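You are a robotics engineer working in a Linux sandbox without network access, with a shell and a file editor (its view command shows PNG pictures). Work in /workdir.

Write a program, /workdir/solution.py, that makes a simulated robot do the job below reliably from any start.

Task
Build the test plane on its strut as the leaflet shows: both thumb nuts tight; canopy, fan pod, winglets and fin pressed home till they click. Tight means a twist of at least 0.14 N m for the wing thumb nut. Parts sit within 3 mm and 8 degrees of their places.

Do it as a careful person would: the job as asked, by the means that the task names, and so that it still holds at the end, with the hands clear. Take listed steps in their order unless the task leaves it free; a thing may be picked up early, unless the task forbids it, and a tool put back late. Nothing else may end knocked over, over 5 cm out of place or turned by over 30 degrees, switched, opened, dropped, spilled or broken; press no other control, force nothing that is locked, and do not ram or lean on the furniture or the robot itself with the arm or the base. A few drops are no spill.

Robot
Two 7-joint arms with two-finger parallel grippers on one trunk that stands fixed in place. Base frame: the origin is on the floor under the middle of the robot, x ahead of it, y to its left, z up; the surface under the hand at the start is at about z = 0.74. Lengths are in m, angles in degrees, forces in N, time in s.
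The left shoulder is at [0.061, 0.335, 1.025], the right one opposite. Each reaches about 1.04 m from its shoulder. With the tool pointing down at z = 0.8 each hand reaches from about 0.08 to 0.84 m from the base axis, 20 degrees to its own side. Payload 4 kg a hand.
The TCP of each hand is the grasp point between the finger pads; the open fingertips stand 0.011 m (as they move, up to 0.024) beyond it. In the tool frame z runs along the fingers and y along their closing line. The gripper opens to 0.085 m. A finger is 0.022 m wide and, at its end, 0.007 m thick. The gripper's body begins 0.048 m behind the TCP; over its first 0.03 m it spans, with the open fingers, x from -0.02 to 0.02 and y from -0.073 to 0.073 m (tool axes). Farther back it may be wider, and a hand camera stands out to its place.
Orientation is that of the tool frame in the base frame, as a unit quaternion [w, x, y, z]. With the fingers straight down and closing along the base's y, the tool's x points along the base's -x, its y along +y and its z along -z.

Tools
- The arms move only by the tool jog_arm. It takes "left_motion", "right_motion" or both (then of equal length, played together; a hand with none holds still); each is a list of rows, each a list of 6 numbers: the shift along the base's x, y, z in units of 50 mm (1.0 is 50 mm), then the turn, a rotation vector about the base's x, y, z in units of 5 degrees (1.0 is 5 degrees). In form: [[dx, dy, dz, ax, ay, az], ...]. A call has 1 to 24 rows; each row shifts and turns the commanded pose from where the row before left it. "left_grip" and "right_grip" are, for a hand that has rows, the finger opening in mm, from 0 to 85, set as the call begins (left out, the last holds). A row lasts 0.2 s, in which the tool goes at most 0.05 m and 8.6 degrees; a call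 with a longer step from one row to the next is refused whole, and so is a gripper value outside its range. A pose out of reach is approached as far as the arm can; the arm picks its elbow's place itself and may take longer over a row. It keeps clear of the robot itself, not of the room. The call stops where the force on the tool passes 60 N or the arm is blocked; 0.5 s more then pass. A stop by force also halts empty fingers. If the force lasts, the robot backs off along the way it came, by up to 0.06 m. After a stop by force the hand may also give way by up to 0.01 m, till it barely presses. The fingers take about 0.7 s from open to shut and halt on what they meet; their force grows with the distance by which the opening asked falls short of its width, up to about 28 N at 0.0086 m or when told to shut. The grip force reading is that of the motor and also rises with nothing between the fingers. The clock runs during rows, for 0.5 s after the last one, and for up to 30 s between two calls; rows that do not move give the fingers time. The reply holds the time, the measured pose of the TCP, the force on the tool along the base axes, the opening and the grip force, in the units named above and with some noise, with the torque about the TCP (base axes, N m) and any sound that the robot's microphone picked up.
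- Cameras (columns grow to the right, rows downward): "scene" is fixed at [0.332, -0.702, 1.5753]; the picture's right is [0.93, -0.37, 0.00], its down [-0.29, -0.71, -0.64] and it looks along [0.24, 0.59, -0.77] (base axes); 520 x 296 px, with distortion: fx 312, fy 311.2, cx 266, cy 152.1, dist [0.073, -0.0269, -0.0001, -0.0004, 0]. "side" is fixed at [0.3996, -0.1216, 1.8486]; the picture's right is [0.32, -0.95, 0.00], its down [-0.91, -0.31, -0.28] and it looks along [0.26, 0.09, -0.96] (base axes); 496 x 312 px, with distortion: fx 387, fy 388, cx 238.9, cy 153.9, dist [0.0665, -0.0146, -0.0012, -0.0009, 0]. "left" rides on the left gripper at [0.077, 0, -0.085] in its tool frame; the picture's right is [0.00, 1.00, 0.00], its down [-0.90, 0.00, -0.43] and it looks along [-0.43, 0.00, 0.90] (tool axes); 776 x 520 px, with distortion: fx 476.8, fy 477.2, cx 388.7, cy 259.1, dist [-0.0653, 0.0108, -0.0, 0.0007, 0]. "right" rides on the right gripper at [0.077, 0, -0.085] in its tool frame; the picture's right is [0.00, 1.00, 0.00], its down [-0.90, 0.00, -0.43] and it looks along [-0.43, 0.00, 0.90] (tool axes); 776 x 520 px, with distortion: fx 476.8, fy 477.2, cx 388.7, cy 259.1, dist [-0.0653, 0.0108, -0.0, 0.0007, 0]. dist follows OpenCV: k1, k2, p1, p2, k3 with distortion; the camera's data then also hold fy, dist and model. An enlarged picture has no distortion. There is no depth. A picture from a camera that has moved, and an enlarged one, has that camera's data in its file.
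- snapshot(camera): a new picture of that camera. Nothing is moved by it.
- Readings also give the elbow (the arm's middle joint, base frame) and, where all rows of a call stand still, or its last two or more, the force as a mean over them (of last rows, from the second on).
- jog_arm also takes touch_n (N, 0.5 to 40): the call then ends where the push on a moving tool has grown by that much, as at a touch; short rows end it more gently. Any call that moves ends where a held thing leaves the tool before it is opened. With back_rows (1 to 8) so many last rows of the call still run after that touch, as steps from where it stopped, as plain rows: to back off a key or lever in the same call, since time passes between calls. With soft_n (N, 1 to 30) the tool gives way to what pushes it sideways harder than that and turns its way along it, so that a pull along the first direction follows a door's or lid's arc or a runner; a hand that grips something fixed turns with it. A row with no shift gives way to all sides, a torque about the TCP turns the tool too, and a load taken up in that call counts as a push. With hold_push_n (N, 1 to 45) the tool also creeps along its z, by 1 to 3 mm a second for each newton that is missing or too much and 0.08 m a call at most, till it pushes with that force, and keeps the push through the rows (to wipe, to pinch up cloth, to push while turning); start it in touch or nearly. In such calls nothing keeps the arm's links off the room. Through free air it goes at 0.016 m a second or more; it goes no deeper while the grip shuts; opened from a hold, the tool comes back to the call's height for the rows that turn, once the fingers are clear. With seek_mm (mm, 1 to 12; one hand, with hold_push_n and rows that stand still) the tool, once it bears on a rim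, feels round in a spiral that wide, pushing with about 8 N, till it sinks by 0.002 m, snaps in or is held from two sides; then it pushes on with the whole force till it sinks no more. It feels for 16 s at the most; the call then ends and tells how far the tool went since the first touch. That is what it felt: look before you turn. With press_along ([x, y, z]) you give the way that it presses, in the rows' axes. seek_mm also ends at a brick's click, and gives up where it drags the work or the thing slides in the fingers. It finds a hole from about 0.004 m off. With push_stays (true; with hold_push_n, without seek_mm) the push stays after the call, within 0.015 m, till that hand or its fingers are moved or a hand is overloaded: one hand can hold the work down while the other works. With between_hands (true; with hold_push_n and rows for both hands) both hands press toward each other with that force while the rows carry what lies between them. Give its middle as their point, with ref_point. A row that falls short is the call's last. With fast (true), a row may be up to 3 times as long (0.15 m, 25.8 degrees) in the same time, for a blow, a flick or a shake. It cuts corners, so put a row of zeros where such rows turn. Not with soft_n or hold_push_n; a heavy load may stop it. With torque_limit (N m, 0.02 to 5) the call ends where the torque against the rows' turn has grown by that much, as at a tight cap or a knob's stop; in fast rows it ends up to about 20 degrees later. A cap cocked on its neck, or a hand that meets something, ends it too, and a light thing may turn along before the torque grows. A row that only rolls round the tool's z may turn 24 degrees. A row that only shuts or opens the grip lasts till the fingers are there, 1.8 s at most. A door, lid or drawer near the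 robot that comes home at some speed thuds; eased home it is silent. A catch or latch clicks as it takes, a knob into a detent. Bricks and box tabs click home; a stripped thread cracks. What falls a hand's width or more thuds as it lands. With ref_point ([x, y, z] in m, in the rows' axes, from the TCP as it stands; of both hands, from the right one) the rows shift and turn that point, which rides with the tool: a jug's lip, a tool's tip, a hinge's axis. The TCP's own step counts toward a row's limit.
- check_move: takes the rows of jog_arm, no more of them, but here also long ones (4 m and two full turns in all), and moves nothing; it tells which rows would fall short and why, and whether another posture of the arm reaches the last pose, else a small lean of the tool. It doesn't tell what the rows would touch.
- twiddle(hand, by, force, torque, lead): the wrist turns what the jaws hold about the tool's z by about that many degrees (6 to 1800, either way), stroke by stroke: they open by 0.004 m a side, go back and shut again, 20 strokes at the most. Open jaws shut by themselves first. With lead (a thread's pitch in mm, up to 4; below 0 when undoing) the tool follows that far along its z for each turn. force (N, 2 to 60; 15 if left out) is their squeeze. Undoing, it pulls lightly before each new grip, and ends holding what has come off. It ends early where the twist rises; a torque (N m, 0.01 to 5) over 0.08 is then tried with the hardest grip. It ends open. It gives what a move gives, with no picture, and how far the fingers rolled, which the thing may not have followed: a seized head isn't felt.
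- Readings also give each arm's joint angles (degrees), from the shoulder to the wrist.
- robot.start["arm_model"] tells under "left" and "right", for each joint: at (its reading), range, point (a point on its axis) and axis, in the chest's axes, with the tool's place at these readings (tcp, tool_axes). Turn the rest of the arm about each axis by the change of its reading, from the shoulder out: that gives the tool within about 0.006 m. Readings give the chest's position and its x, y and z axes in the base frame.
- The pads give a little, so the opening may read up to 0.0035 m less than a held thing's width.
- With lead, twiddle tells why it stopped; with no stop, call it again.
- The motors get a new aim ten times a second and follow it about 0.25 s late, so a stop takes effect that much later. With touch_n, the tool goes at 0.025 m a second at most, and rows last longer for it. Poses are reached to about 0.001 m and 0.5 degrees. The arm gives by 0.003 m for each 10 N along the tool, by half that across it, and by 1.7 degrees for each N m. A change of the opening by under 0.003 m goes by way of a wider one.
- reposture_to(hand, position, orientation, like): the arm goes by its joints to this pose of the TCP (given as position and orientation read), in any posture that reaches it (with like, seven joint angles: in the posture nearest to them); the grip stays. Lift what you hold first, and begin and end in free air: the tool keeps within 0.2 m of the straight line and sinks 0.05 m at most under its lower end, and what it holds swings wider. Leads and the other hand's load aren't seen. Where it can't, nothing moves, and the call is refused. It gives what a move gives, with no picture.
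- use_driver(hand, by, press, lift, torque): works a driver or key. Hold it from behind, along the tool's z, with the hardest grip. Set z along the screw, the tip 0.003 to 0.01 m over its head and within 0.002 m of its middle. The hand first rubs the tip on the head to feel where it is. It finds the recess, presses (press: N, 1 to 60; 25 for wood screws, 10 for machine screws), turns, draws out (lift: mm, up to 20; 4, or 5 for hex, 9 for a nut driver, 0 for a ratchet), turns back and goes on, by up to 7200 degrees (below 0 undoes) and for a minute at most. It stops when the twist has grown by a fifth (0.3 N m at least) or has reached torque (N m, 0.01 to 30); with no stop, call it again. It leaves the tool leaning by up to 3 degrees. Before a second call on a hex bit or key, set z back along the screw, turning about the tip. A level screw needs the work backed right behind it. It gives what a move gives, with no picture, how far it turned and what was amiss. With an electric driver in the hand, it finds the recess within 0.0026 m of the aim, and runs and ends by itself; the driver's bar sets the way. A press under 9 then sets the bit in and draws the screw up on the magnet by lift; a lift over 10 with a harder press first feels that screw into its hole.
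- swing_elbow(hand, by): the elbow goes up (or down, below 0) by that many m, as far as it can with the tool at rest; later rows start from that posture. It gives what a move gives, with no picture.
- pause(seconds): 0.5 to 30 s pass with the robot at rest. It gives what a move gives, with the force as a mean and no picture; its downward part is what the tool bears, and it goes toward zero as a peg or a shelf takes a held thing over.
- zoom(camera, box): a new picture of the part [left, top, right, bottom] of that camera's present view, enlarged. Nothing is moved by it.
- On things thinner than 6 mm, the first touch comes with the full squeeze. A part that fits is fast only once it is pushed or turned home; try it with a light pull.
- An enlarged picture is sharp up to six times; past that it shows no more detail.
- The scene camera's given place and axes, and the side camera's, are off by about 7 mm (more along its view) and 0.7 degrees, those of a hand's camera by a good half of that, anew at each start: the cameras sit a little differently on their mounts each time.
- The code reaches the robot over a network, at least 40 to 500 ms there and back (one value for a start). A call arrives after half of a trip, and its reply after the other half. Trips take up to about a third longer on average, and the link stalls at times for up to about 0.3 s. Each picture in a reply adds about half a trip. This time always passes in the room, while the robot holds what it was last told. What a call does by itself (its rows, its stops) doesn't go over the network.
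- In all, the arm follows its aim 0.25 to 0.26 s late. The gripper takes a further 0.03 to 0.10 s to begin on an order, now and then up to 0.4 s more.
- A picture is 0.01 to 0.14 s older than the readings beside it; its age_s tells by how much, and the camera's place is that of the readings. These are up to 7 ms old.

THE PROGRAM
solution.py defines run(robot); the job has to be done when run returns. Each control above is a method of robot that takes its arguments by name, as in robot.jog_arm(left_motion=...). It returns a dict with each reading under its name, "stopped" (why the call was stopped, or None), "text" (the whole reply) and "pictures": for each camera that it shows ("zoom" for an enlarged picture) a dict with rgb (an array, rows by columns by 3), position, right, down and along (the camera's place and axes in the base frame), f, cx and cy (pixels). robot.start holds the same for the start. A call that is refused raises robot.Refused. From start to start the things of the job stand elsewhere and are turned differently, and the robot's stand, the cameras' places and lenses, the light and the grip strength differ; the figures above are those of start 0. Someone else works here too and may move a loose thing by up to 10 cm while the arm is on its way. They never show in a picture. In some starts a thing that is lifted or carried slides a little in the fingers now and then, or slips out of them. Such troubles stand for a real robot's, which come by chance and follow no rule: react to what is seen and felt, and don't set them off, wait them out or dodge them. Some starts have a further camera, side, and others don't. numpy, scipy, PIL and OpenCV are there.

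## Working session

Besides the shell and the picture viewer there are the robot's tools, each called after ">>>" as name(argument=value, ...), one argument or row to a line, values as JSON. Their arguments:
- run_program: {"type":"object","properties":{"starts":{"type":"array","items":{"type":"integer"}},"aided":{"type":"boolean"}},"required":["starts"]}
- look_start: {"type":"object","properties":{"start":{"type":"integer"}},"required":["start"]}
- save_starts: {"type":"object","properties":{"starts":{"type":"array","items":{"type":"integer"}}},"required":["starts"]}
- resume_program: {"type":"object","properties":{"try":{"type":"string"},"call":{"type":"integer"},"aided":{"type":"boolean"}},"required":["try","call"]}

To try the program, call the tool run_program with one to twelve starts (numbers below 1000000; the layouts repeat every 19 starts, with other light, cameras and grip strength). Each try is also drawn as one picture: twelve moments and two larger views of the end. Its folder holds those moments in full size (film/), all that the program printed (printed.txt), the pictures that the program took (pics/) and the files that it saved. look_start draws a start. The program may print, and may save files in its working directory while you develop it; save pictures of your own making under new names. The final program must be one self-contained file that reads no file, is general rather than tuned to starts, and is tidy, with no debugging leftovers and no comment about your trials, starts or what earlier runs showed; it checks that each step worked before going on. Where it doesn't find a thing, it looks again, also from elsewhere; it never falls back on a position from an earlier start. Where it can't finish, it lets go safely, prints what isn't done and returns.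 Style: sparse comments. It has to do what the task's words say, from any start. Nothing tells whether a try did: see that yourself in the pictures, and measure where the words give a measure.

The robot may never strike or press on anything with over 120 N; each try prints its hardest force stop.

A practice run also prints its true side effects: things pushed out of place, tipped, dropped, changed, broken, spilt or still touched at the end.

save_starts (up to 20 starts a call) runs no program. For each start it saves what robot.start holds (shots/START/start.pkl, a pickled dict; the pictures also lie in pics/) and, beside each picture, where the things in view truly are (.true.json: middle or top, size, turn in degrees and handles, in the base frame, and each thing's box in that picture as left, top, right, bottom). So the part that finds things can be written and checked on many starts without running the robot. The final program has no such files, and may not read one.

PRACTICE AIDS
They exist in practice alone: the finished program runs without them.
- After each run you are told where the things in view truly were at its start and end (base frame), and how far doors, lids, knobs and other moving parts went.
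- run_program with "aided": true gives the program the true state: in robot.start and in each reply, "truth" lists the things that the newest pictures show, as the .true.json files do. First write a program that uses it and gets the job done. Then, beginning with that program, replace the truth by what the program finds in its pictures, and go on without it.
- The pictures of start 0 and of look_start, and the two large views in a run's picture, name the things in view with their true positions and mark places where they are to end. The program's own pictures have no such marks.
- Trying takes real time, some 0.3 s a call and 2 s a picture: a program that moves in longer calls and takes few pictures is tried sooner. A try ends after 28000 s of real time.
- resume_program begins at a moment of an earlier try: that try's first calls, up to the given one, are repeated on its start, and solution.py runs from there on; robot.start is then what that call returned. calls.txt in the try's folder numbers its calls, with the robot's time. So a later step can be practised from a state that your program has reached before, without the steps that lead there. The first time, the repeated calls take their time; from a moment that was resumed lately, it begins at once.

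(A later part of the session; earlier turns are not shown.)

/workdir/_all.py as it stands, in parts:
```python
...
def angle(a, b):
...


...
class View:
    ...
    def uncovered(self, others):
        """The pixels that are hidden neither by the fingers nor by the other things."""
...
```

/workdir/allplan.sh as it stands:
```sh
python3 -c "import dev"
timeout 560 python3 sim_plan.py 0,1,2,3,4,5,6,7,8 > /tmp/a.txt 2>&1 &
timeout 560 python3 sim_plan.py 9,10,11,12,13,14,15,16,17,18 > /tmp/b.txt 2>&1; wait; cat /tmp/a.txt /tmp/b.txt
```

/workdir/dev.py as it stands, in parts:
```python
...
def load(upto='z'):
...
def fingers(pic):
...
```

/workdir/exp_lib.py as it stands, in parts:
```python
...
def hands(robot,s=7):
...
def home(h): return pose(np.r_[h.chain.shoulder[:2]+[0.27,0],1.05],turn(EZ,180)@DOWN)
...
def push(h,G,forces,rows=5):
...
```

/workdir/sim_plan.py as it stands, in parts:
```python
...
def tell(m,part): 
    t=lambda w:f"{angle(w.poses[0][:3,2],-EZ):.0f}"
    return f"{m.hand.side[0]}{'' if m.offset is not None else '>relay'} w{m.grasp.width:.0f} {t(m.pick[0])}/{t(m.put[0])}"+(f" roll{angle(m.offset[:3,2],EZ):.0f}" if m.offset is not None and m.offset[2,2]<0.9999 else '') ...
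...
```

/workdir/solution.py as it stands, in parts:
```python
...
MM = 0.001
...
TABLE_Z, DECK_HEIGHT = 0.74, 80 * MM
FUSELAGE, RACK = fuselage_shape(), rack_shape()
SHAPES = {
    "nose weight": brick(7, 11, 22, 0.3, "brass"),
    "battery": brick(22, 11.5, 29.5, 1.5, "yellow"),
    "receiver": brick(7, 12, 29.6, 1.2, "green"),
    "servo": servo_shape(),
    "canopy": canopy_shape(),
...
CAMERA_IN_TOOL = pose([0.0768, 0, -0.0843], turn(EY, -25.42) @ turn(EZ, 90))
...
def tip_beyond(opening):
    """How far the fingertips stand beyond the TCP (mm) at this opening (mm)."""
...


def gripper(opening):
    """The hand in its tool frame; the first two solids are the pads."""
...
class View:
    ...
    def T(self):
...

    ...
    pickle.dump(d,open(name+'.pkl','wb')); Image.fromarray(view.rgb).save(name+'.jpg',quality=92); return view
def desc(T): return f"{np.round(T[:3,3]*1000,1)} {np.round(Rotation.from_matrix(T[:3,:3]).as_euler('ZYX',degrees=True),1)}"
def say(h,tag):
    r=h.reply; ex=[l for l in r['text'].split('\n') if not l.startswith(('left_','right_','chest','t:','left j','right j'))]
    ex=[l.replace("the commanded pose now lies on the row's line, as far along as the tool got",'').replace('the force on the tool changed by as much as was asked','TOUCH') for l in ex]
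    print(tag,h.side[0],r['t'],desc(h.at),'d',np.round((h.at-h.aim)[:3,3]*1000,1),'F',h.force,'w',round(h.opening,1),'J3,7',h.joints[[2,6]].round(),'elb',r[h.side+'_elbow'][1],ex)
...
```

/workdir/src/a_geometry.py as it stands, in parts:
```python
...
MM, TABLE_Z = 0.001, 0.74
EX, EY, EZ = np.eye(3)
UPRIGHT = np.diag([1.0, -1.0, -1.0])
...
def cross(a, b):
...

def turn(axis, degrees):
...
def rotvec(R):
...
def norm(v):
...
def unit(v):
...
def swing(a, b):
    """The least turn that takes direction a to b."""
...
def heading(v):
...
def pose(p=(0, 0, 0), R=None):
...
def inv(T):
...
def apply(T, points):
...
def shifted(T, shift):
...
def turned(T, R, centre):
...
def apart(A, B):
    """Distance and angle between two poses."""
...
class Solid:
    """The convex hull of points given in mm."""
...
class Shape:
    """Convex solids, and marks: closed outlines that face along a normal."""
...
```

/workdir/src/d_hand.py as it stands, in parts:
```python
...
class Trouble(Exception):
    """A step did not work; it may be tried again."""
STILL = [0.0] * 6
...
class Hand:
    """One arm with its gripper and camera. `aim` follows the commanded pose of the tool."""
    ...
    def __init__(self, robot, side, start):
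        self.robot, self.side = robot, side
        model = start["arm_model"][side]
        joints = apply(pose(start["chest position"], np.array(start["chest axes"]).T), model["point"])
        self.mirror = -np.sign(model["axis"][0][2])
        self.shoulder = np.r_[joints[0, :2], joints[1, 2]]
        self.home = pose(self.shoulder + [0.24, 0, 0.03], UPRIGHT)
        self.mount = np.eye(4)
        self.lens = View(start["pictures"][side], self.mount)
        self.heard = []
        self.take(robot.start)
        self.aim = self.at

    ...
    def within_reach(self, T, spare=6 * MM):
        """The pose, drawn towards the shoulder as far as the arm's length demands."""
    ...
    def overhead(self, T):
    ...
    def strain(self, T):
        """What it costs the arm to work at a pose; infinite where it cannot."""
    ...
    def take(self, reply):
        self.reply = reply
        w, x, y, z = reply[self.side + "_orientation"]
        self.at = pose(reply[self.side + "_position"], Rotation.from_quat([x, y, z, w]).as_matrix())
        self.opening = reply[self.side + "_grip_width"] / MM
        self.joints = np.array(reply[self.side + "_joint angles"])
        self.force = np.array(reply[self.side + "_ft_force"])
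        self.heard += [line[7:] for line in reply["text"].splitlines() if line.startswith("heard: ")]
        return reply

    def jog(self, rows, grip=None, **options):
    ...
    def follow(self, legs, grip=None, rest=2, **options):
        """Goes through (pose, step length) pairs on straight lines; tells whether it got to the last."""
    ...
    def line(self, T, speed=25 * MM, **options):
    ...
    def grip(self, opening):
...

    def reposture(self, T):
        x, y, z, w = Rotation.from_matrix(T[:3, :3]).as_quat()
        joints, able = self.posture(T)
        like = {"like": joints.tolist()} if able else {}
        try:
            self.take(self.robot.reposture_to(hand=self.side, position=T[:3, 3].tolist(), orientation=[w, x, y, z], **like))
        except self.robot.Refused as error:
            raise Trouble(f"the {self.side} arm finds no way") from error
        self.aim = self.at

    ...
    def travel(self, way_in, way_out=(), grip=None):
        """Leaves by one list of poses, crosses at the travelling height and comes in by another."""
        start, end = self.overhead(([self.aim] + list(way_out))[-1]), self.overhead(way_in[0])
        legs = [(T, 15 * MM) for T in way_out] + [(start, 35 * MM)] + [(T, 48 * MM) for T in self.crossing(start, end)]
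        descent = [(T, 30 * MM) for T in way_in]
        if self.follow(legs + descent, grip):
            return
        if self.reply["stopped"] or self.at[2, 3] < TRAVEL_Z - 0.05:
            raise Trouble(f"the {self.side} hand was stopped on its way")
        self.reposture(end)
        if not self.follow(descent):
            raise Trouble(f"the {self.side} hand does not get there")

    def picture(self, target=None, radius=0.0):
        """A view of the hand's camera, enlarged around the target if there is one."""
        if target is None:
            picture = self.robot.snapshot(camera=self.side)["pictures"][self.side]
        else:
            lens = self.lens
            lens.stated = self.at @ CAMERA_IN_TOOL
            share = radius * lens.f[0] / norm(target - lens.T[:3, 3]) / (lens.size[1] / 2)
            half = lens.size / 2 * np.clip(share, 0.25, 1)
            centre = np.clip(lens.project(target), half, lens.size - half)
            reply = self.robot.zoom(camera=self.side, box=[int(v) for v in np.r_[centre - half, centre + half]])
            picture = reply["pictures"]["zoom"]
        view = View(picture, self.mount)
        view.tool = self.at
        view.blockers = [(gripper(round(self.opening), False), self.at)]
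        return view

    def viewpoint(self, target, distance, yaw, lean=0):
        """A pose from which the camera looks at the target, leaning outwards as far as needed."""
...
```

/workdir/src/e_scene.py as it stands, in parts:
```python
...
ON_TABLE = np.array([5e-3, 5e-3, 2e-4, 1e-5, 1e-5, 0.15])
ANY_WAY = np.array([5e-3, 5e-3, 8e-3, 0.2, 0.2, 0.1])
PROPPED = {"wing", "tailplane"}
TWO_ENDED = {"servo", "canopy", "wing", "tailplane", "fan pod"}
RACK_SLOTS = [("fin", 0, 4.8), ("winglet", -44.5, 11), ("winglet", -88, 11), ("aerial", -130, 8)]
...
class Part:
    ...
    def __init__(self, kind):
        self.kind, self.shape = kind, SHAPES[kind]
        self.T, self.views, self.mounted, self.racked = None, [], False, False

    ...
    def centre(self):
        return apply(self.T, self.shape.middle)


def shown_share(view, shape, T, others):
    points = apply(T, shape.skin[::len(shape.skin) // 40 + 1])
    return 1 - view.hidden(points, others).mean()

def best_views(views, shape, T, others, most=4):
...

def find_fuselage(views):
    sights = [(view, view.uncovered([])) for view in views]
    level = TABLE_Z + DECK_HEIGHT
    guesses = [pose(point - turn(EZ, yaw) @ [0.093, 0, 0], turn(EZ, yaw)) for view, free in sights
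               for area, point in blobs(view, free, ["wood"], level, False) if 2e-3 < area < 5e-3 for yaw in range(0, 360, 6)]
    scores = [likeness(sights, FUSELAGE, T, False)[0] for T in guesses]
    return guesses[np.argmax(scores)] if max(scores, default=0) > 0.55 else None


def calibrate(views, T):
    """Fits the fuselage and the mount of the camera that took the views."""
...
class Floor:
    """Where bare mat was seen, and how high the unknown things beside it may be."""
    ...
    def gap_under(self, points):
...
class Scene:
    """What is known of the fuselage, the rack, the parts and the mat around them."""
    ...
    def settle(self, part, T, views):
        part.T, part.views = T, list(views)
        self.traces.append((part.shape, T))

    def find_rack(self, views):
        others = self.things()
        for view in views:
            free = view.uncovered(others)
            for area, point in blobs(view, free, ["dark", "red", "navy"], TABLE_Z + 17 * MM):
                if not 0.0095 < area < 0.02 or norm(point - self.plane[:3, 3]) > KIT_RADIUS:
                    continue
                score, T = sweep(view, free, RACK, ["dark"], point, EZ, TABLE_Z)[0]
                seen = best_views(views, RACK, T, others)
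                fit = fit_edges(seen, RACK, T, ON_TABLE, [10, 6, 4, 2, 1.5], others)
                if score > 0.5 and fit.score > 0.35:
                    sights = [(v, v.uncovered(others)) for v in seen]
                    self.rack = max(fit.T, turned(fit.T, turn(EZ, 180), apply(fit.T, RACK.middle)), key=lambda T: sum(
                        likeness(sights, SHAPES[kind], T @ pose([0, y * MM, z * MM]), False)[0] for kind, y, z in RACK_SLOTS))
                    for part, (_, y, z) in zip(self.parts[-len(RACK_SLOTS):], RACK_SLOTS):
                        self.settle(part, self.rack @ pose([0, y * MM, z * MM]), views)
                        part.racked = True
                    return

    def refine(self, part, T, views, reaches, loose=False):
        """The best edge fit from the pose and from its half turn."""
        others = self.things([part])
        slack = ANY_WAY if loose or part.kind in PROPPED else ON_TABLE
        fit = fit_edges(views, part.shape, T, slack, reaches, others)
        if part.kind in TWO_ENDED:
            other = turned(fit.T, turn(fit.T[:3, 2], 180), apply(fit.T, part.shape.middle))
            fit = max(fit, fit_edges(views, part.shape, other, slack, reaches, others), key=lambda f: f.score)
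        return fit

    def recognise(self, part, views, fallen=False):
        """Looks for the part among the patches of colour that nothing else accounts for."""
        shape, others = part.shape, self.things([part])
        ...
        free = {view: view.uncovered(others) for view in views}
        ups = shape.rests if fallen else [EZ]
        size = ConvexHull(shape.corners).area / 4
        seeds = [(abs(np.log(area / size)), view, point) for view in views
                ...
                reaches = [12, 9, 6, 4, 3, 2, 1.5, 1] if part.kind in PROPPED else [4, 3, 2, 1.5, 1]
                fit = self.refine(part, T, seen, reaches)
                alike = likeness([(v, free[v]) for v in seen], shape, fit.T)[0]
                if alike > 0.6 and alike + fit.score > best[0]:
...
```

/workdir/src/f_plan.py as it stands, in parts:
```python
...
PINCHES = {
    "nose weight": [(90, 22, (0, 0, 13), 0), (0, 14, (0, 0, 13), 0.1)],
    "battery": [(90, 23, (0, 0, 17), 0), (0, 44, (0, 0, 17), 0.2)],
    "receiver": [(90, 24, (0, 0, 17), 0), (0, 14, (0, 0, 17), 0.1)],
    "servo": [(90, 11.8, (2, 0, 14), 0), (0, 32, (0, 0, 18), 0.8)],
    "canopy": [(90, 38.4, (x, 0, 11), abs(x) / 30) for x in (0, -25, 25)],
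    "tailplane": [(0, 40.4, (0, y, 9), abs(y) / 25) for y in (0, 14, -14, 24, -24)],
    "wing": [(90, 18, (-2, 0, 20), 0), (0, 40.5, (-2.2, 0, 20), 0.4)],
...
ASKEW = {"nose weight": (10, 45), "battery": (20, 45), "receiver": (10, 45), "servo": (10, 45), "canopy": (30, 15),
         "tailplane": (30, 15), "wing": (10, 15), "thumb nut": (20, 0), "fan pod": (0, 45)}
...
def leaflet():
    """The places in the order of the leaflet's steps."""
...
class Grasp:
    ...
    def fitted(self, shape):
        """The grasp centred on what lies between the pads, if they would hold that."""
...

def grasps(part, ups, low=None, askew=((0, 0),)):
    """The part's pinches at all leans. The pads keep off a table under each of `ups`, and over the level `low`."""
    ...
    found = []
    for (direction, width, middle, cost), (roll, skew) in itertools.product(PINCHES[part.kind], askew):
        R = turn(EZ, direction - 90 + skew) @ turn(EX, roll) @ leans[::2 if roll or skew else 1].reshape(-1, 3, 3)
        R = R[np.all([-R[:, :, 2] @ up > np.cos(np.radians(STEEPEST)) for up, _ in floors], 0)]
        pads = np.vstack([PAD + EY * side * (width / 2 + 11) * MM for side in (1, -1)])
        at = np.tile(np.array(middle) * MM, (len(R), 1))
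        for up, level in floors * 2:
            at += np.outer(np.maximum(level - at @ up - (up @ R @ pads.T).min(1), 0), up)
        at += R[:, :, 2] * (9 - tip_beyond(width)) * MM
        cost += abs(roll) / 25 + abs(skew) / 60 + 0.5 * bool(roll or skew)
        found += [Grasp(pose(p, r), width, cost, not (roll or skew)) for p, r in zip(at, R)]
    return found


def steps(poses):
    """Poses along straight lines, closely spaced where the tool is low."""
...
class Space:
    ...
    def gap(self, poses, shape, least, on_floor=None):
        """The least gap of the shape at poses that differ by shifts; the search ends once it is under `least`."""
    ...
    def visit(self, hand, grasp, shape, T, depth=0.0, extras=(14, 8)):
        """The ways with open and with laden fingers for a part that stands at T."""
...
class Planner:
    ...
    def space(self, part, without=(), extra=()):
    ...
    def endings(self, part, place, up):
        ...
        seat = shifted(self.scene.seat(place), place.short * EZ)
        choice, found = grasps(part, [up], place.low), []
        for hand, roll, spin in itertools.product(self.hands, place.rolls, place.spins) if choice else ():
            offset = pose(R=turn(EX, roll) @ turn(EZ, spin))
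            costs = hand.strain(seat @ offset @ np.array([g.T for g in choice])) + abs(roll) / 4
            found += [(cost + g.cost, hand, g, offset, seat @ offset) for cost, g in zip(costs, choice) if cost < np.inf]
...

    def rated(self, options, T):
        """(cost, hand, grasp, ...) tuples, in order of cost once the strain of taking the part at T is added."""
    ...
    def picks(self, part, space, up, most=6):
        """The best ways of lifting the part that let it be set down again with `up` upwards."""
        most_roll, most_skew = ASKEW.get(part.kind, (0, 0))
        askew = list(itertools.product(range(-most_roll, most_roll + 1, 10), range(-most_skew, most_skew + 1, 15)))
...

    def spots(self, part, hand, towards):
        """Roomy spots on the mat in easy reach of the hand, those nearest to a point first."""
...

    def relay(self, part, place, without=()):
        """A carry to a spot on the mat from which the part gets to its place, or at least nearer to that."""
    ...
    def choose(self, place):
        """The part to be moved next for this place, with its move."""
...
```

```bash
cd /workdir && python3 - <<'E'
p='/workdir/src/f_plan.py'; s=open(p).read()
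s=s.replace('''(0, 32, (0, 0, 18), 0.8)],''','''(0, 32, (0, 0, 18), 1)] + [(a, 11.8, (5.5, 0, 32), 1.2) for a in (0, 90)],''')
s=s.replace("askew=((0, 0),)):","askew=((0, 0, 0),)):")
s=s.replace("cost), (roll, skew) in itertools.product(PINCHES[part.kind], askew):\n","cost), (roll, skew, slide) in itertools.product(PINCHES[part.kind], askew):\n        square = not (roll or skew or slide)\n")
s=s.replace("leans[::2 if roll or skew else 1]","leans[::2 - square]")
s=s.replace("        at = np.tile(np.array(middle) * MM, (len(R), 1))\n","        at = (middle + slide * R[:, :, 0]) * MM\n")
s=s.replace("        cost += abs(roll) / 25 + abs(skew) / 60 + 0.5 * bool(roll or skew)\n","        cost += abs(roll) / 25 + abs(skew) / 60 + abs(slide) / 15 + 0.5 * (not square)\n")
s=s.replace("cost, not (roll or skew)) for","cost, square) for")
s=s.replace("choice, found = grasps(part, [up], place.low), []","choice, found = [g for g in grasps(part, [up], place.low) if g.cost < 1], []")
a=s.index("        most_roll, most_skew = "); b=s.index("    def spots(")
s=s[:a]+'''        roll, skew = ASKEW.get(part.kind, (0, 0))
        ups, found = [part.T[2, :3]] + [up] * int(angle(part.T[2, :3], up) > 45), []
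        ways = sorted(itertools.product(range(-roll, roll + 1, 10), range(-skew, skew + 1, 15), (0, 6, -6)), key=any)
        for askew in ways[:1], ways[1:]:
            options = [(g.cost + angle(g.T[:3, 2], -up) / 100, hand, g)
                       for g in grasps(part, ups, None, askew) for hand in self.hands]
            for cost, hand, grasp in self.rated(options, part.T):
                if len(found) >= most and cost > min(pick[0] for pick in found):
                    break
                grasp = grasp.fitted(part.shape)
                pick = grasp and space.visit(hand, grasp, part.shape, part.T)
                if pick:
                    found.append((cost + pick[0].cost + pick[1].cost, hand, grasp, pick))
            if min((pick[0] for pick in found), default=9) < 1:
                break
        return sorted(found, key=lambda pick: pick[0])[:most]

'''+s[b:]
s=s.replace("abs(y) / 25) for y in (0, 14, -14, 24, -24)]","abs(y) / 24) for y in (0, 14, -14, 24, -24)]")
open(p,'w').write(s)
E
bash allplan.sh
```

```text
0 12s servo r>relay w12 30/30 c1.2 | fan pod r>relay w50 0/0 c1.3 skew | tailplane r w40 15/15 c1.6 | winglet r w4 45/46 roll9 c5.1
1 11s receiver r>relay w23 0/0 c1.5 skew | tailplane l w40 20/20 c1.7 | fan pod r>relay w30 0/0 c0.0 | thumb nut r>relay w20 15/15 c0.5 | winglet r w4 45/46 roll9 c5.1
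2 8s canopy l>relay w39 14/14 c1.9 skew | thumb nut l>relay w20 15/15 c0.5
3 7s thumb nut l>relay w20 0/0 c0.0 | winglet r w4 55/55 c2.5
4 9s receiver r w24 35/35 c1.9 | servo r>relay w32 10/10 c1.5 | tailplane l>relay w40 0/0 c0.6 | thumb nut r>relay w20 0/0 c0.0 | fan pod r>relay w30 0/0 c0.1 | winglet r w4 0/5 roll5 c2.1
5 4s nose weight r>relay w22 10/10 c1.2* | battery r>relay w44 10/10 c0.8 | receiver r>relay w14 5/5 c0.6 | winglet l w4 30/31 roll9 c3.9
6 4s tailplane l>relay w40 0/0 c0.6 | winglet r w4 45/45 roll7 c4.7
7 14s servo r>relay w12 40/40 c1.9* | tailplane l>relay w40 10/10 c0.3 | thumb nut r>relay w20 0/0 c0.0 | winglet r w4 45/45 roll7 c4.7
8 3s nose weight r>relay w24 30/30 c2.5 skew | tailplane l>relay w40 23/0 c1.6 | winglet l w4 30/30 c1.7
9 4s nose weight r>relay w22 0/0 c0.4
10 13s winglet l w4 30/30 c1.7
11 5s fan pod r>relay w30 10/10 c0.3 | winglet l w4 30/30 c1.7
12 2s battery r w23 30/30 c1.5 | winglet l w4 30/31 roll9 c3.9
13 8s thumb nut r>relay w20 0/0 c0.0 | winglet r w4 55/55 c2.5
14 8s battery r>relay w44 15/15 c2.2* | receiver r>relay w14 0/0 c0.4 | winglet r w4 55/55 c2.5
15 8s servo r>relay w32 15/15 c1.7 | thumb nut r>relay w20 0/0 c0.4 | winglet r w4 45/46 roll9 c5.1 | fan pod r>relay w41 15/15 c0.8
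16 13s servo r>relay w11 14/14 c4.3 skew | fan pod r>relay w35 10/10 c1.3 skew | winglet r w4 45/46 roll9 c5.1
17 3s winglet r w4 45/46 roll9 c5.1
18 7s thumb nut l>relay w20 0/0 c0.0 | winglet l w4 30/30 c1.7
```

```bash
cd /workdir && python3 - <<'E'
p='/workdir/src/d_hand.py'; s=open(p).read()
s=s.replace('''        self.mount = np.eye(4)
''','''        self.mount, self.offset = np.eye(4), np.zeros(3)
''')
s=s.replace('''pose(reply[self.side + "_position"], Rotation''','''pose(reply[self.side + "_position"] - self.offset, Rotation''')
s=s.replace('''            self.take(self.robot.reposture_to(hand=self.side, position=T[:3, 3].tolist(), orientation=[w, x, y, z], **like))
''','''            self.take(self.robot.reposture_to(hand=self.side, position=(T[:3, 3] + self.offset).tolist(),
                                              orientation=[w, x, y, z], **like))
''')
s=s.replace('''        view.tool = self.at
''','''        view.stated = shifted(view.stated, -self.offset)
''')
s=s.replace('''    def reposture(self, T):''','''    def push(self, direction, force, **options):
        self.jog([STILL] * 6, hold_push_n=force, press_along=direction.tolist(), **options)
        self.aim = self.at

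    def reposture(self, T):''')
s=s.replace('''        if self.follow(legs + descent, grip):
            return
''','''        if self.follow(legs + descent, grip):
            if abs(self.joints[2]) < 20:
                return
            self.follow([(T, 30 * MM) for T in way_in[-2::-1] + [end]])
''')
open(p,'w').write(s)

p='/workdir/src/a_geometry.py'; s=open(p).read()
s=s.rstrip('\n')+'''


def joined(things, origin):
    """Several shapes at their poses as one, in the frame `origin`."""
    things = [(shape, inv(origin) @ T) for shape, T in things]
    whole = Shape([Solid(apply(T, s.corners) / MM, s.colour, False) for shape, T in things for s in shape.solids])
    whole.at = np.vstack([apply(T, shape.at) for shape, T in things])
    whole.along, whole.n1, whole.n2 = (np.vstack([getattr(shape, name) @ T[:3, :3].T for shape, T in things])
                                       for name in ("along", "n1", "n2"))
    whole.sharp = np.concatenate([shape.sharp for shape, _ in things])
    return whole
'''
open(p,'w').write(s)

p='/workdir/src/e_scene.py'; s=open(p).read()
s=s.replace("self.T, self.views, self.mounted, self.racked = None, [], False, False","self.T, self.views, self.last_seen = None, [], None\n        self.mounted = self.racked = self.end_known = False")
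s=s.replace('''        return apply(self.T, self.shape.middle)
''','''        return apply(self.T, self.shape.middle)

    def lose(self, near):
        self.T, self.views, self.last_seen = None, [], near
        self.end_known = False
''')
s=s.replace('TWO_ENDED = {','ROUND = {"thumb nut", "aerial"}\nTWO_ENDED = {')
a=s.index("    def refine(self"); b=s.index("    def recognise(")
s=s[:a]+'''    def refit(self, part, T, views, reaches):
        slack = ANY_WAY if part.kind in PROPPED else IN_RACK if part.racked else ON_TABLE
        if part.kind in ROUND and T[2, 2] ** 2 > 0.9:
            slack = slack * [1, 1, 1, 1, 1, 0]
        return fit_edges(views, part.shape, T, slack, reaches, self.things([part]))

    def either_end(self, part, T, views, reaches):
        """The fits from the pose and from its half turn, the better first."""
        fit = self.refit(part, T, views, reaches)
        if part.kind not in TWO_ENDED or abs(fit.T[2, 2]) < 0.7:
            return fit, fit
        other = self.refit(part, turned(fit.T, turn(fit.T[:3, 2], 180), apply(fit.T, part.shape.middle)), views, reaches)
        return (fit, other) if fit.score >= other.score else (other, fit)

    def check(self, part, view):
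        """Refines the part's pose from a close view; tells whether it is still there."""
        others = self.things([part])
        if shown_share(view, part.shape, part.T, others) < 0.3:
            return True
        earlier = best_views(part.views, part.shape, part.T, others, 2) if part.kind in PROPPED else []
        fit = self.refit(part, part.T, [view] + earlier, [3, 2, 1.5, 1, 0.7])
        free = view.uncovered([thing for thing in others if not (part.racked and thing[0] is RACK)])
        alike, area = likeness([(view, free)], part.shape, fit.T, not part.racked)
        if area > 60 * MM ** 2 and (alike < 0.5 or fit.score < 0.12):
            return False
        self.settle(part, fit.T, part.views + [view])
        return True

    def aligned(self, place, view, others, but=()):
        """The pose of the place's base as this view shows it."""
        shape, T = self.base(place)
        mounted = [(p.shape, p.T) for p in self.parts if p.mounted and p not in but and p.shape is not shape]
        if place.base is None:
            return fit_edges([view], joined([(shape, T)] + mounted, T), T, [1e-3, 1e-3, 1e-4, 1e-5, 1e-5, 1e-3],
                             [2, 1.5, 1, 0.7], others).T
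        return fit_edges([view], shape, T, [1e-3, 1e-3, 2e-4, 1e-5, 1e-5, 4e-3], [2.5, 1.5, 1, 0.7], others + mounted).T

'''+s[b:]
s=s.replace("                fit = self.refine(part, T, seen, reaches)\n","                fit = self.either_end(part, T, seen, reaches)[0]\n")
s=s.replace("ANY_WAY =","IN_RACK = np.array([1e-3, 1e-3, 2e-4, 0.01, 0.01, 0.01])\nANY_WAY =")
s=s.replace("        ups = shape.rests if fallen else [EZ]\n","        ups, part.racked = shape.rests if fallen else [EZ], False\n")
s=s.replace("        part.T, part.views = T, list(views)\n","        part.T, part.views = T, list(views)\n")
open(p,'w').write(s)

p='/workdir/src/f_plan.py'; s=open(p).read()
s=s.replace("            offset = pose(R=turn(EX, roll) @ turn(EZ, spin))\n","            offset = turned(pose(), turn(EX, roll) @ turn(EZ, spin), EZ * place.depth / 2)\n")
open(p,'w').write(s)
E
cat > src/g_build.py <<'E'


# ---------------------------------------------------------------- the job

class Dropped(Trouble):
    """The part has left the fingers."""


class Builder:
    def __init__(self, robot):
        self.hands = [Hand(robot, side, robot.start) for side in ("left", "right")]
        self.scene = self.planner = None
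        self.wide_views, self.tight = [], set()

    # Looking

    def use(self, hand):
        for other in self.hands:
            if other is not hand and norm(other.aim[:3, 3] - other.home[:3, 3]) > 0.02:
                other.travel([other.home])
        return hand

    def nearer_first(self, point):
        return sorted(self.hands, key=lambda hand: norm(point - hand.shoulder))

    def look(self, target, distance, yaw, lean, hands=None, radius=None):
        """A picture of the target from the side `yaw`, or None if no hand gets there."""
        for hand in hands or self.nearer_first(target):
            T = hand.viewpoint(target, distance, yaw, lean)
            if T is None:
                continue
            if self.planner and self.planner.space(None).gap(steps([T, hand.overhead(T)]), gripper(85), 0, 0.01) < 4 * MM:
                continue
            self.use(hand).travel([T], grip=85)
            if radius:
                return hand.picture(target, radius)
            self.wide_views.append(hand.picture())
            return self.wide_views[-1]
        return None

    def overviews(self, plane):
        for along, x in ((-0.3, 0.5), (-0.3, 0.77), (0.27, 0.77), (0.27, 0.5)):
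            yield np.r_[x, plane[1, 3] + along, TABLE_Z], 0.42, 0, 20

    def survey(self):
        for hand in sorted(self.hands, key=lambda hand: abs(hand.at[1, 3] - hand.shoulder[1])):
            hand.reposture(hand.viewpoint(np.r_[0.62, 0.8 * hand.shoulder[1], TABLE_Z], 0.5, 0, 25.4))
            self.wide_views.append(hand.picture())
        plane = find_fuselage(self.wide_views)
        for y in (0, 0.5, -0.5):
            if plane is None:
                self.look(np.r_[0.62, y, TABLE_Z], 0.42, 0, 20)
                plane = find_fuselage(self.wide_views)
        if plane is None:
            raise Trouble("the fuselage is not to be seen")
        fits, overviews = [], list(self.overviews(plane))
        for hand in self.hands[::-1]:
            for overview in [o for o in overviews if self.nearer_first(o[0])[0] is hand]:
                self.look(*overview)
            for yaw, distance in ((-125, 0.3), (-45, 0.19), (45, 0.3), (125, 0.19)):
                self.look(plane[:3, 3], distance, heading(plane[:3, 3] - hand.shoulder) + yaw, 0, [hand])
            fits.append(calibrate([view for view in self.wide_views if view.mount is hand.mount], plane))
        if min(fit.score for fit in fits) < 0.4:
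            raise Trouble("the cameras' pictures do not fit the fuselage")
        plane = shifted(fits[0].T, (fits[1].T - fits[0].T)[:3, 3] / 2)
        for hand, fit in zip(self.hands[::-1], fits):
            hand.offset = (fit.T - plane)[:3, 3] * [1, 1, 0]
            hand.aim = shifted(hand.aim, -hand.offset)
            for view in self.wide_views:
                if view.mount is hand.mount:
                    view.stated = shifted(view.stated, -hand.offset)
        scene = self.scene = Scene(plane, leaflet())
        scene.find_rack(self.wide_views)
        for part in scene.parts:
            if part.T is None and part.kind in ASKEW:
                scene.recognise(part, self.wide_views)
        self.map_floor()
        self.planner = Planner(scene, self.hands)

    def map_floor(self):
        self.scene.floor = Floor(self.wide_views, self.scene.things() + self.scene.traces)

    def lookouts(self, near):
        plane = self.scene.plane
        if near is not None:
            for yaw in (0, 90, -90):
                yield np.r_[near[:2], TABLE_Z], 0.3, yaw, 15 * (not yaw)
        yield from self.overviews(plane)
        for yaw, along in itertools.product((180, 90, -90, 0), (-0.15, 0.1)):
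            yield apply(plane, [along, 0, -DECK_HEIGHT]), 0.3, yaw, -15
        for x, along in itertools.product((0.36, 0.92), (-0.45, -0.15, 0.15, 0.4)):
            yield np.r_[x, plane[1, 3] + along, TABLE_Z], 0.36, 0, 20

    def search(self, part):
        """Looks for a lost part where it was last, then everywhere."""
        scene, views = self.scene, []
        for lookout in self.lookouts(part.last_seen):
            view = self.look(*lookout)
            views += [view] * (view is not None)
            if view and scene.rack is None:
                scene.find_rack(views)
            for fallen in (False, True):
                if view and part.T is None and len(views) > 1 and (fallen or part.kind in ASKEW):
                    scene.recognise(part, views[-4:], fallen)
            if part.T is not None:
                return self.map_floor()
        raise Trouble(f"the {part.kind} is not to be found")

    def tell_ends(self, part):
        """Sees from its flank which end of the canopy slopes more."""
        flank, others = heading(part.T[:3, 1]), self.scene.things([part])
        for lean, distance, yaw in itertools.product((-30, -15), (0.24, 0.32), (0, 180, 25, 155, -25, 205)):
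            for hand in self.nearer_first(part.centre):
                T = hand.viewpoint(part.centre, distance, flank + yaw, lean)
                if T is None or angle((T @ CAMERA_IN_TOOL)[:3, 2] * [1, 1, 0], part.T[:3, 1]) % 150 > 30:
                    continue
                hand.lens.stated = T @ CAMERA_IN_TOOL
                if hand.lens.T[2, 2] < -0.8 or shown_share(hand.lens, part.shape, part.T, others) < 0.9:
                    continue
                view = self.look(part.centre, distance, flank + yaw, lean, [hand], 0.06)
                if view:
                    best, other = self.scene.either_end(part, part.T, [view], [2, 1.5, 1, 0.7])
                    if best.score < 0.25:
                        part.lose(part.centre)
                        raise Trouble("the canopy has moved")
                    if best.score > other.score + 0.08:
                        part.T, part.end_known = best.T, True
                        return

    # Handling

    def carry(self, hand, width, way_in, way_out=()):
        try:
            hand.travel(way_in, way_out)
        finally:
            self.still_held(hand, width)

    def still_held(self, hand, width):
        if hand.opening < max(1.5, width / 2 - 3) or "left the" in (hand.reply["stopped"] or ""):
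            raise Dropped("a part slipped out of the fingers")

    def leave(self, hand, way):
        """Opens the fingers and withdraws them."""
        hand.grip(max(way.opening, hand.opening + 7))
        shift = (hand.at - way.poses[0])[:3, 3]
        hand.follow([(hand.within_reach(shifted(T, shift)), 20 * MM) for T in way.poses[1:]])

    def pick(self, part, move):
        """Takes the part; gives the poses by which it is to be lifted."""
        hand, (way, out), planned = self.use(move.hand), move.pick, part.T
        hand.travel(way.poses[-1:], grip=way.opening)
        if not self.scene.check(part, hand.picture(part.centre, part.shape.radius + 0.02)):
            part.lose(part.centre)
            raise Trouble(f"the {part.kind} has moved")
        distance, turning = apart(planned, part.T)
        if distance > 4 * MM or turning > 5:
            raise Trouble(f"the {part.kind} lies otherwise than planned")
        poses = [hand.within_reach(part.T @ inv(planned) @ T, 3 * MM) for T in way.poses]
        poses[0] = shifted(poses[0], EZ * max(0, -self.scene.floor.gap_under(
            apply(poses[0], gripper(round(move.grasp.width)).corners)) + 0.4 * MM).clip(0, 2 * MM))
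        hand.follow([(T, 8 * MM) for T in poses[-2::-1]], touch_n=4)
        reached = apart(hand.at, poses[0])[0] < 2.5 * MM
        if reached:
            hand.grip(0)
            hand.jog([STILL])
        least = min(pinch[1] for pinch in PINCHES[part.kind]) if not move.grasp.square else move.grasp.width
        if not reached or not max(1.5, least - 3.5) < hand.opening < move.grasp.width + 3 + 3 * (not move.grasp.square):
            if reached:
                hand.grip(way.opening)
            hand.follow([(T, 20 * MM) for T in poses[1:] if not reached or T is not poses[0]])
            if not part.racked:
                part.lose(part.centre)
            raise Trouble(f"the fingers missed the {part.kind}")
        shift = (hand.at - out.poses[0])[:3, 3]
        return [hand.within_reach(pose(T[:3, 3] + shift, hand.aim[:3, :3]), 3 * MM) for T in out.poses[1:]]

    def in_hand(self, hand, part, hold, view):
        """The part's pose in the tool frame, as the view shows it."""
        slack = np.kron(np.eye(2), hand.at[:3, :3]) * [1.5e-3, 3e-4, 1.5e-3, 0.006, 0.06, 0.006]
        fit = fit_edges([view], part.shape, hand.at @ hold, slack, [3, 2, 1.5, 1, 0.7, 0.5])
        return inv(hand.at) @ fit.T

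    def set_down(self, part, move, hold):
        hand, (way, out) = move.hand, move.put
        goal = move.goal @ inv(hold)
        hand.line(shifted(goal, 7 * MM * EZ), 15 * MM)
        self.still_held(hand, move.grasp.width)
        hand.line(shifted(goal, -2 * MM * EZ), 1.5 * MM, touch_n=1.5)
        self.leave(hand, way)
        self.scene.settle(part, move.landing, [])
        view = hand.picture(part.centre, part.shape.radius + 0.03)
        if not (move.grasp.square and self.scene.check(part, view)):
            known, before = part.end_known, part.T
            part.lose(part.centre)
            self.scene.recognise(part, [view])
            if known and part.T is not None:
                half_turn = turned(part.T, turn(EZ, 180), part.centre)
                part.T, part.end_known = min(part.T, half_turn, key=lambda T: apart(T, before)[1]), True

    def insert(self, part, place, move, hold):
        """Brings the held part into its place; gives its pose in the tool frame."""
        hand, travel = move.hand, place.depth - place.short
        for attempt in range(6):
            if attempt % 2 == 0:
                held = hand.at @ hold
                view = hand.picture((apply(held, part.shape.middle) + self.scene.seat(place)[:3, 3]) / 2,
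                                    max(part.shape.radius, 0.04) + 0.02)
                hold = self.in_hand(hand, part, hold, view)
                base = self.scene.aligned(place, view, [(part.shape, hand.at @ hold)])
                seat = shifted(base @ place.T, place.short * EZ) @ move.offset
                goal, up = seat @ inv(hold), seat[:3, 2]
            hand.line(shifted(goal, (travel + 3 * MM) * up), 10 * MM)
            self.still_held(hand, move.grasp.width)
            hand.line(shifted(goal, -2 * MM * up * (not place.short)), 3 * MM, touch_n=5)
            if (hand.at - goal)[:3, 3] @ up > 0.5 * travel and attempt >= 3:
                hand.push(-up, 8, seek_mm=3)
            self.still_held(hand, move.grasp.width)
            if (hand.at - goal)[:3, 3] @ up < 0.5 * travel:
                return goal, up
            hand.line(hand.within_reach(shifted(goal, (travel + (3 if attempt % 2 == 0 else 15) * MM) * up), 3 * MM), 10 * MM)
        raise Trouble(f"the {part.kind} does not go into its place")

    def mount(self, part, place, move, hold):
        hand = move.hand
        hand.heard.clear()
        goal, up = self.insert(part, place, move, hold)
        for force in (10, 18, 26) if place.clicks else (8,):
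            if "snap" not in hand.heard and (place.clicks or (hand.at - goal)[:3, 3] @ up > 1.5 * MM):
                hand.push(-up, force)
        part.clicked = "snap" in hand.heard
        self.leave(hand, move.put[0])
        seat = self.scene.seat(place) @ pose(R=turn(EZ, heading(move.offset[:3, 0])))
        self.verify(part, place, hand, shifted(seat, EZ * place.short * (part.kind == "thumb nut")))

    def verify(self, part, place, hand, T):
        """Measures the part in its place against its base."""
        scene = self.scene
        view = hand.picture(apply(T, part.shape.middle), max(part.shape.radius, 0.04) + 0.02)
        seen = scene.aligned(place, view, [(part.shape, T)], [part]) @ inv(scene.base(place)[1])
        others = [(shape, seen @ P) for shape, P in scene.things([part])]
        fit = fit_edges([view], part.shape, seen @ T, [1e-3, 1e-3, 1e-3, 0.02, 0.02, 0.02 * (part.kind not in ROUND)],
                        [2, 1.5, 1, 0.7], others)
        part.T, part.mounted, part.racked = inv(seen) @ fit.T, True, False
        scene.filled[place] = part

    def shift(self, part, place, move):
        hand, start = move.hand, part.T
        way_out = self.pick(part, move)
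        hold = inv(hand.at) @ part.T
        if move.grasp.square:
            hold = turned(hold, swing(hold[:3, :3] @ move.grasp.T[:3, 1], EY), np.zeros(3))
            hold = shifted(hold, -EY * (hold @ move.grasp.T)[1, 3])
        part.T = None
        try:
            self.carry(hand, move.grasp.width, move.put[1].poses[:0:-1], way_out)
            if move.offset is None:
                self.set_down(part, move, hold)
            else:
                self.mount(part, place, move, hold)
        except Dropped:
            part.lose(hand.at[:3, 3])
            raise

    def tighten(self, place):
        nut, seat = self.scene.filled[place], self.scene.seat(place)
        space, options = self.planner.space(nut), []
        for hand, tilt in itertools.product(self.hands, np.arange(0, 6, 0.5)):
            arm = seat[:3, 3] - hand.shoulder
            R = turn(unit(cross(arm, EZ)), tilt) @ turn(EZ, heading(arm)) @ UPRIGHT
            T = pose(seat[:3, 3] + (4.9 + 4) * MM * EZ - tip_beyond(19.7) * MM * R[:, 2], R)
            options.append((hand.strain(T) + tilt, hand, T))
        _, hand, T = min(options, key=lambda option: option[0])
        self.use(hand).travel([hand.within_reach(shifted(T, 0.04 * EZ))], grip=29)
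        if not hand.line(T, 8 * MM, touch_n=4):
            raise Trouble("the fingers do not get round the thumb nut")
        for _ in range(8):
            reply = hand.take(hand.robot.twiddle(hand=hand.side, by=720, lead=0.8, torque=0.2))
            hand.aim = hand.at
            if "torque asked" in reply["text"]:
                self.tight.add(place)
                break
            hand.line(pose(np.r_[T[:2, 3], hand.at[2, 3]], T[:3, :3]))
        hand.line(hand.within_reach(shifted(hand.at, 0.06 * EZ)))
        self.verify(nut, place, hand, seat)

    def step(self, place):
        """One move towards filling the place."""
        scene = self.scene
        parts = [p for p in scene.parts if p.kind == place.kind and not p.mounted]
        for part in scene.parts:
            if part.T is None and (part in parts or place.kind in PROPPED):
                self.search(part)
        if place.kind == "canopy" and not parts[0].end_known:
            self.tell_ends(parts[0])
        if place.kind == "canopy" and not parts[0].end_known:
            choice = parts[0], self.planner.relay(parts[0], place)
        else:
            choice = self.planner.choose(place)
        if not choice or not choice[1]:
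            parts[0].lose(parts[0].centre)
            raise Trouble(f"no way to take the {place.kind}")
        self.shift(choice[0], place, choice[1])

    def fill(self, place):
        trouble = Trouble(f"the {place.kind} does not get to its place")
        for _ in range(10):
            try:
                self.step(place)
            except Trouble as error:
                trouble = error
                print("Trying again:", error)
            if place in self.scene.filled:
                return
        raise trouble

    def build(self):
        nuts = [place for place in self.scene.places if place.kind == "thumb nut"]
        for place in self.scene.places:
            if place not in self.scene.filled:
                self.fill(place)
            if place is nuts[-1]:
                for nut in nuts[::-1]:
                    if nut not in self.tight:
                        self.tighten(nut)


def run(robot):
    builder = Builder(robot)
    try:
        builder.survey()
        builder.build()
        print("The test plane is built.")
    except (Trouble, robot.Refused) as error:
        print("Not finished:", error)
    builder.use(None)
E
sed -i 's/self.mounted = self.racked = self.end_known = False/self.mounted = self.racked = self.end_known = self.clicked = False/' src/e_scene.py
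cat > dbg.py <<'E'


# ======== development only
import pickle, os, time, glob, sys, traceback
from PIL import Image
def desc(T): return f"{np.round(T[:3,3]*1000,1)} {np.round(Rotation.from_matrix(T[:3,:3]).as_euler('ZYX',degrees=True),1)}"
np.set_printoptions(suppress=True,linewidth=200)
LOG=None; NC=[0]; NP=[0]; TT=[0]
def log(*a): print(*a,file=LOG,flush=True)
class Wrap:
    def __init__(s,r): s.r=r; s.start=r.start; s.Refused=r.Refused
    def __getattr__(s,n):
        f=getattr(s.r,n)
        def g(**k):
            NC[0]+=1; r=f(**k)
            if n in('snapshot','zoom'): return r
            side=k.get('hand') or ('left' if 'left_motion' in k else 'right'); TT[0]=r['t']
            ex=[l for l in r['text'].split('\n') if not l.startswith(('left_','right_','chest','t:','left j','right j'))]
            ex=[l.replace("the commanded pose now lies on the row's line, as far along as the tool got",'').replace('the force on the tool changed by as much as was asked','TOUCH') for l in ex]
            o={a:(len(b) if 'motion' in a else np.round(b,2).tolist() if a!='hand' else '') for a,b in k.items() if a not in('like','orientation','position','hand')}
            w,x,y,z=r[side+'_orientation']; R=Rotation.from_quat([x,y,z,w]).as_matrix()
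            log(f"#{NC[0]} t{r['t']:.0f} {n[:4]} {side[0]}",' '.join(f"{a.split('_')[-1] if a.startswith(side) else a}={b}" for a,b in o.items()),'->',np.round(np.array(r[side+'_position'])*1000,1),f"tilt{angle(R[:,2],-EZ):.0f}",'F',r[side+'_ft_force'],f"w{r[side+'_grip_width']*1000:.1f}",'J',np.round(r[side+'_joint angles'])[[2,6]],*ex)
            return r
        return g
_picture=Hand.picture
def picture(self,target=None,radius=0.0):
    v=_picture(self,target,radius); NP[0]+=1; v.name=f'v{NC[0]:03d}'
    Image.fromarray(v.rgb).save(v.name+'.jpg',quality=93)
    pickle.dump(dict(position=v.stated[:3,3],right=v.stated[:3,0],down=v.stated[:3,1],along=v.stated[:3,2],f=v.f[0],fy=v.f[1],cx=v.c[0],cy=v.c[1],dist=v.dist,mount=v.mount.copy(),tool=self.at,opening=self.opening,side=self.side),open(v.name+'.pk','wb'))
    log(f'#{NC[0]} picture',v.name,'zoom' if target is not None else 'wide'); return v
Hand.picture=picture
_fit=fit_edges; FITS=[]
def kind_of(shape): return next((k for k,s in SHAPES.items() if s is shape),'fuselage' if shape is FUSELAGE else 'rack' if shape is RACK else 'joined')
def fit_edges(views,shape,T,*a,**k):
    f=_fit(views,shape,T,*a,**k); who=[sys._getframe(i).f_code.co_name for i in (1,2,3)]
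    if 'recognise' not in who and 'find_rack' not in who:
        d=inv(T)@f.T
        log('   fit',who[who[0]=='refit'],kind_of(shape),f'score {f.score:.2f} n{f.count}','moved',np.round(d[:3,3]*1000,1),np.round(rotvec(d[:3,:3]),1))
        FITS.append((views[0].name,kind_of(shape),T,f.T,who[who[0]=='refit'])); pickle.dump(FITS,open('fits.pk','wb'))
    return f
_like=likeness
def likeness(*a,**k):
    r=_like(*a,**k)
    if sys._getframe(1).f_code.co_name in('check','verify','sits'): log('   alike',round(r[0],2),round(r[1]/MM**2))
    return r
_rec=Scene.recognise
def recognise(self,part,views,*a,**k):
    t=time.process_time(); r=_rec(self,part,views,*a,**k); log('  recognise',part.kind,len(views),a,k,part.T is not None and desc(part.T),f'{time.process_time()-t:.1f}s'); return r
Scene.recognise=recognise
_shift=Builder.shift
def shift(self,part,place,move):
    t=lambda w:f"{angle(w.poses[0][:3,2],-EZ):.0f}"
    log('== MOVE',part.kind,move.hand.side,'relay' if move.offset is None else f'mount roll{angle(move.offset[:3,2],EZ):.0f}',f'w{move.grasp.width:.0f} sq{move.grasp.square} tilt {t(move.pick[0])}/{t(move.put[0])} cost {move.cost:.1f} from',desc(part.T),'to',desc(move.goal))
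    try: return _shift(self,part,place,move)
    except Trouble as e: log('!! TROUBLE',e); raise
Builder.shift=shift
_ver=Builder.verify
def verify(self,part,place,*a,**k):
    r=_ver(self,part,place,*a,**k)
    log('== SITS',part.kind,part.T is not None and desc(inv(self.scene.seat(place))@part.T),'clicked' if part.clicked else ''); return r
Builder.verify=verify
def save(b):
    sc=b.scene; ix=lambda p:sc.parts.index(p)
    pickle.dump(dict(plane=sc.plane,rack=sc.rack,floor=(sc.floor.bare,sc.floor.top.astype(np.float16)),parts=[{k:v for k,v in p.__dict__.items() if k not in('shape','views')} for p in sc.parts],filled={sc.places.index(pl):ix(p) for pl,p in sc.filled.items()},tight=[sc.places.index(p) for p in b.tight],hands=[(h.mount,h.offset,h.aim) for h in b.hands],traces=[(kind_of(s),T) for s,T in sc.traces]),open(f'state{NC[0]:03d}.pk','wb'))
    log('-- state',NC[0])
_step=Builder.step
def step(self,place):
    if STOP_AT and place.kind==STOP_AT: raise SystemExit
    save(self)
    try: return _step(self,place)
    except Trouble as e: log('!! step',e); raise
Builder.step=step
_tighten=Builder.tighten
def tighten(self,place):
    save(self); log('== TIGHTEN'); return _tighten(self,place)
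Builder.tighten=tighten
def restore(b,path):
    d=pickle.load(open(path,'rb')); sc=b.scene=Scene(d['plane'],leaflet()); sc.rack=d['rack']
    sc.floor=Floor([],[]); sc.floor.bare=d['floor'][0]; sc.floor.top=np.where(d['floor'][1]<0.745,TABLE_Z,d['floor'][1].astype(float))
    for p,x in zip(sc.parts,d['parts']): p.__dict__.update(x)
    sc.filled={sc.places[i]:sc.parts[j] for i,j in d['filled'].items()}; b.tight={sc.places[i] for i in d['tight']}
    sc.traces=[(SHAPES[k],T) for k,T in d['traces']]
    for h,(m,o,a) in zip(b.hands,d['hands']): h.mount[:]=m; h.offset=o; h.take(h.reply); h.aim=h.at
    b.planner=Planner(sc,b.hands); b.map_floor=lambda:None
_run=run; _init=Hand.__init__
def run(robot):
    global LOG
    LOG=open('log.txt','w'); robot=Wrap(robot)
    if RESUME:
        folder,call=RESUME; NC[0]=call
        st=pickle.load(open(f"/workdir/shots/{int(folder.split('start')[1])%19}/start.pkl",'rb'))
        Hand.__init__=lambda s,r,side,start:_init(s,r,side,st)
        Builder.survey=lambda b:restore(b,f'/workdir/runs/{folder}/state{call:03d}.pk')
    try: _run(robot)
    except SystemExit: print('stopped on purpose')
    except Exception: log(traceback.format_exc()); print(traceback.format_exc()[-600:])
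    print('sim time',TT[0],'calls',NC[0],'pictures',NP[0],'cpu',round(time.process_time()))
E
cat > mk.sh <<'E'
#!/bin/bash
# mk.sh [RESUME expr] [STOP_AT expr] [extra files]
cd /workdir; r=${1:-None}; s=${2:-None}; shift; shift; (cat src/*.py dbg.py; echo "RESUME=$r; STOP_AT=$s"; cat /dev/null "$@") > solution.py; python3 -c "import solution"; python3 -m pyflakes solution.py 2>/dev/null | head; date
E
./mk.sh None "'thumb nut'"
```

```text
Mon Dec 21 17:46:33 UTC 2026
```

>>> run_program(
  starts=[3],
)

```text
start 3: the program ran to its end; ended at 112 s after 47 calls; force stops 0; side effects: none; picture: runs/019_start3/film.png
truly, at the start (base frame, m): nose weight middle [0.555, -0.209, 0.751], turned -5.0 degrees; flight battery middle [0.524, -0.057, 0.755], turned -173.0 degrees; receiver middle [0.458, -0.477, 0.755], turned 34.0 degrees; tail servo middle [0.556, -0.111, 0.755], turned -76.0 degrees; tail servo middle [0.516, -0.212, 0.755], turned -111.0 degrees; main wing middle [0.625, 0.255, 0.766], turned -90.0 degrees; tailplane middle [0.533, 0.373, 0.742], turned -60.0 degrees; aerial middle [0.715, -0.285, 0.776], turned -90.0 degrees; canopy middle [0.461, 0.089, 0.752], turned 19.0 degrees; fan pod middle [0.713, -0.498, 0.763], turned -30.0 degrees; tail fin middle [0.585, -0.287, 0.779], turned -90.0 degrees; wing thumb nut middle [0.516, 0.024, 0.746], turned 139.0 degrees; wing thumb nut middle [0.628, -0.381, 0.746], turned 120.0 degrees; winglet middle [0.63, -0.288, 0.77], turned -90.0 degrees; winglet middle [0.673, -0.288, 0.77], turned -90.0 degrees
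truly, at the end (base frame, m): nose weight middle [0.555, -0.209, 0.751], turned -5.0 degrees; flight battery middle [0.524, -0.057, 0.755], turned -173.0 degrees; receiver middle [0.458, -0.477, 0.755], turned 34.0 degrees; tail servo middle [0.556, -0.111, 0.755], turned -76.0 degrees; tail servo middle [0.516, -0.212, 0.755], turned -111.0 degrees; main wing middle [0.625, 0.255, 0.766], turned -90.0 degrees; tailplane middle [0.533, 0.373, 0.742], turned -60.0 degrees; aerial middle [0.715, -0.285, 0.776], turned -90.0 degrees; canopy middle [0.461, 0.089, 0.752], turned 19.0 degrees; fan pod middle [0.713, -0.498, 0.763], turned -30.0 degrees; tail fin middle [0.585, -0.287, 0.779], turned -90.0 degrees; wing thumb nut middle [0.516, 0.024, 0.746], turned 139.0 degrees; wing thumb nut middle [0.628, -0.381, 0.746], turned 120.0 degrees; winglet middle [0.63, -0.288, 0.77], turned -90.0 degrees; winglet middle [0.673, -0.288, 0.77], turned -90.0 degrees; leaflet middle [0.859, -0.107, 0.873], turned -84.0 degrees
e "solution.py", line 1666, in step
    self.shift(choice[0], place, choice[1])
    ~~~~~~~~~~^^^^^^^^^^^^^^^^^^^^^^^^^^^^^
  File "solution.py", line 1753, in shift
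    try: return _shift(self,part,place,move)
                ~~~~~~^^^^^^^^^^^^^^^^^^^^^^
  File "solution.py", line 1612, in shift
    way_out = self.pick(part, move)
  File "solution.py", line 1524, in pick
    apply(poses[0], gripper(round(move.grasp.width)).corners)) + 0.4 * MM).clip(0, 2 * MM))
                                                                           ^^^^
AttributeError: 'int' object has no attribute 'clip'

sim time 111.7 calls 47 pictures 15 cpu 25
```

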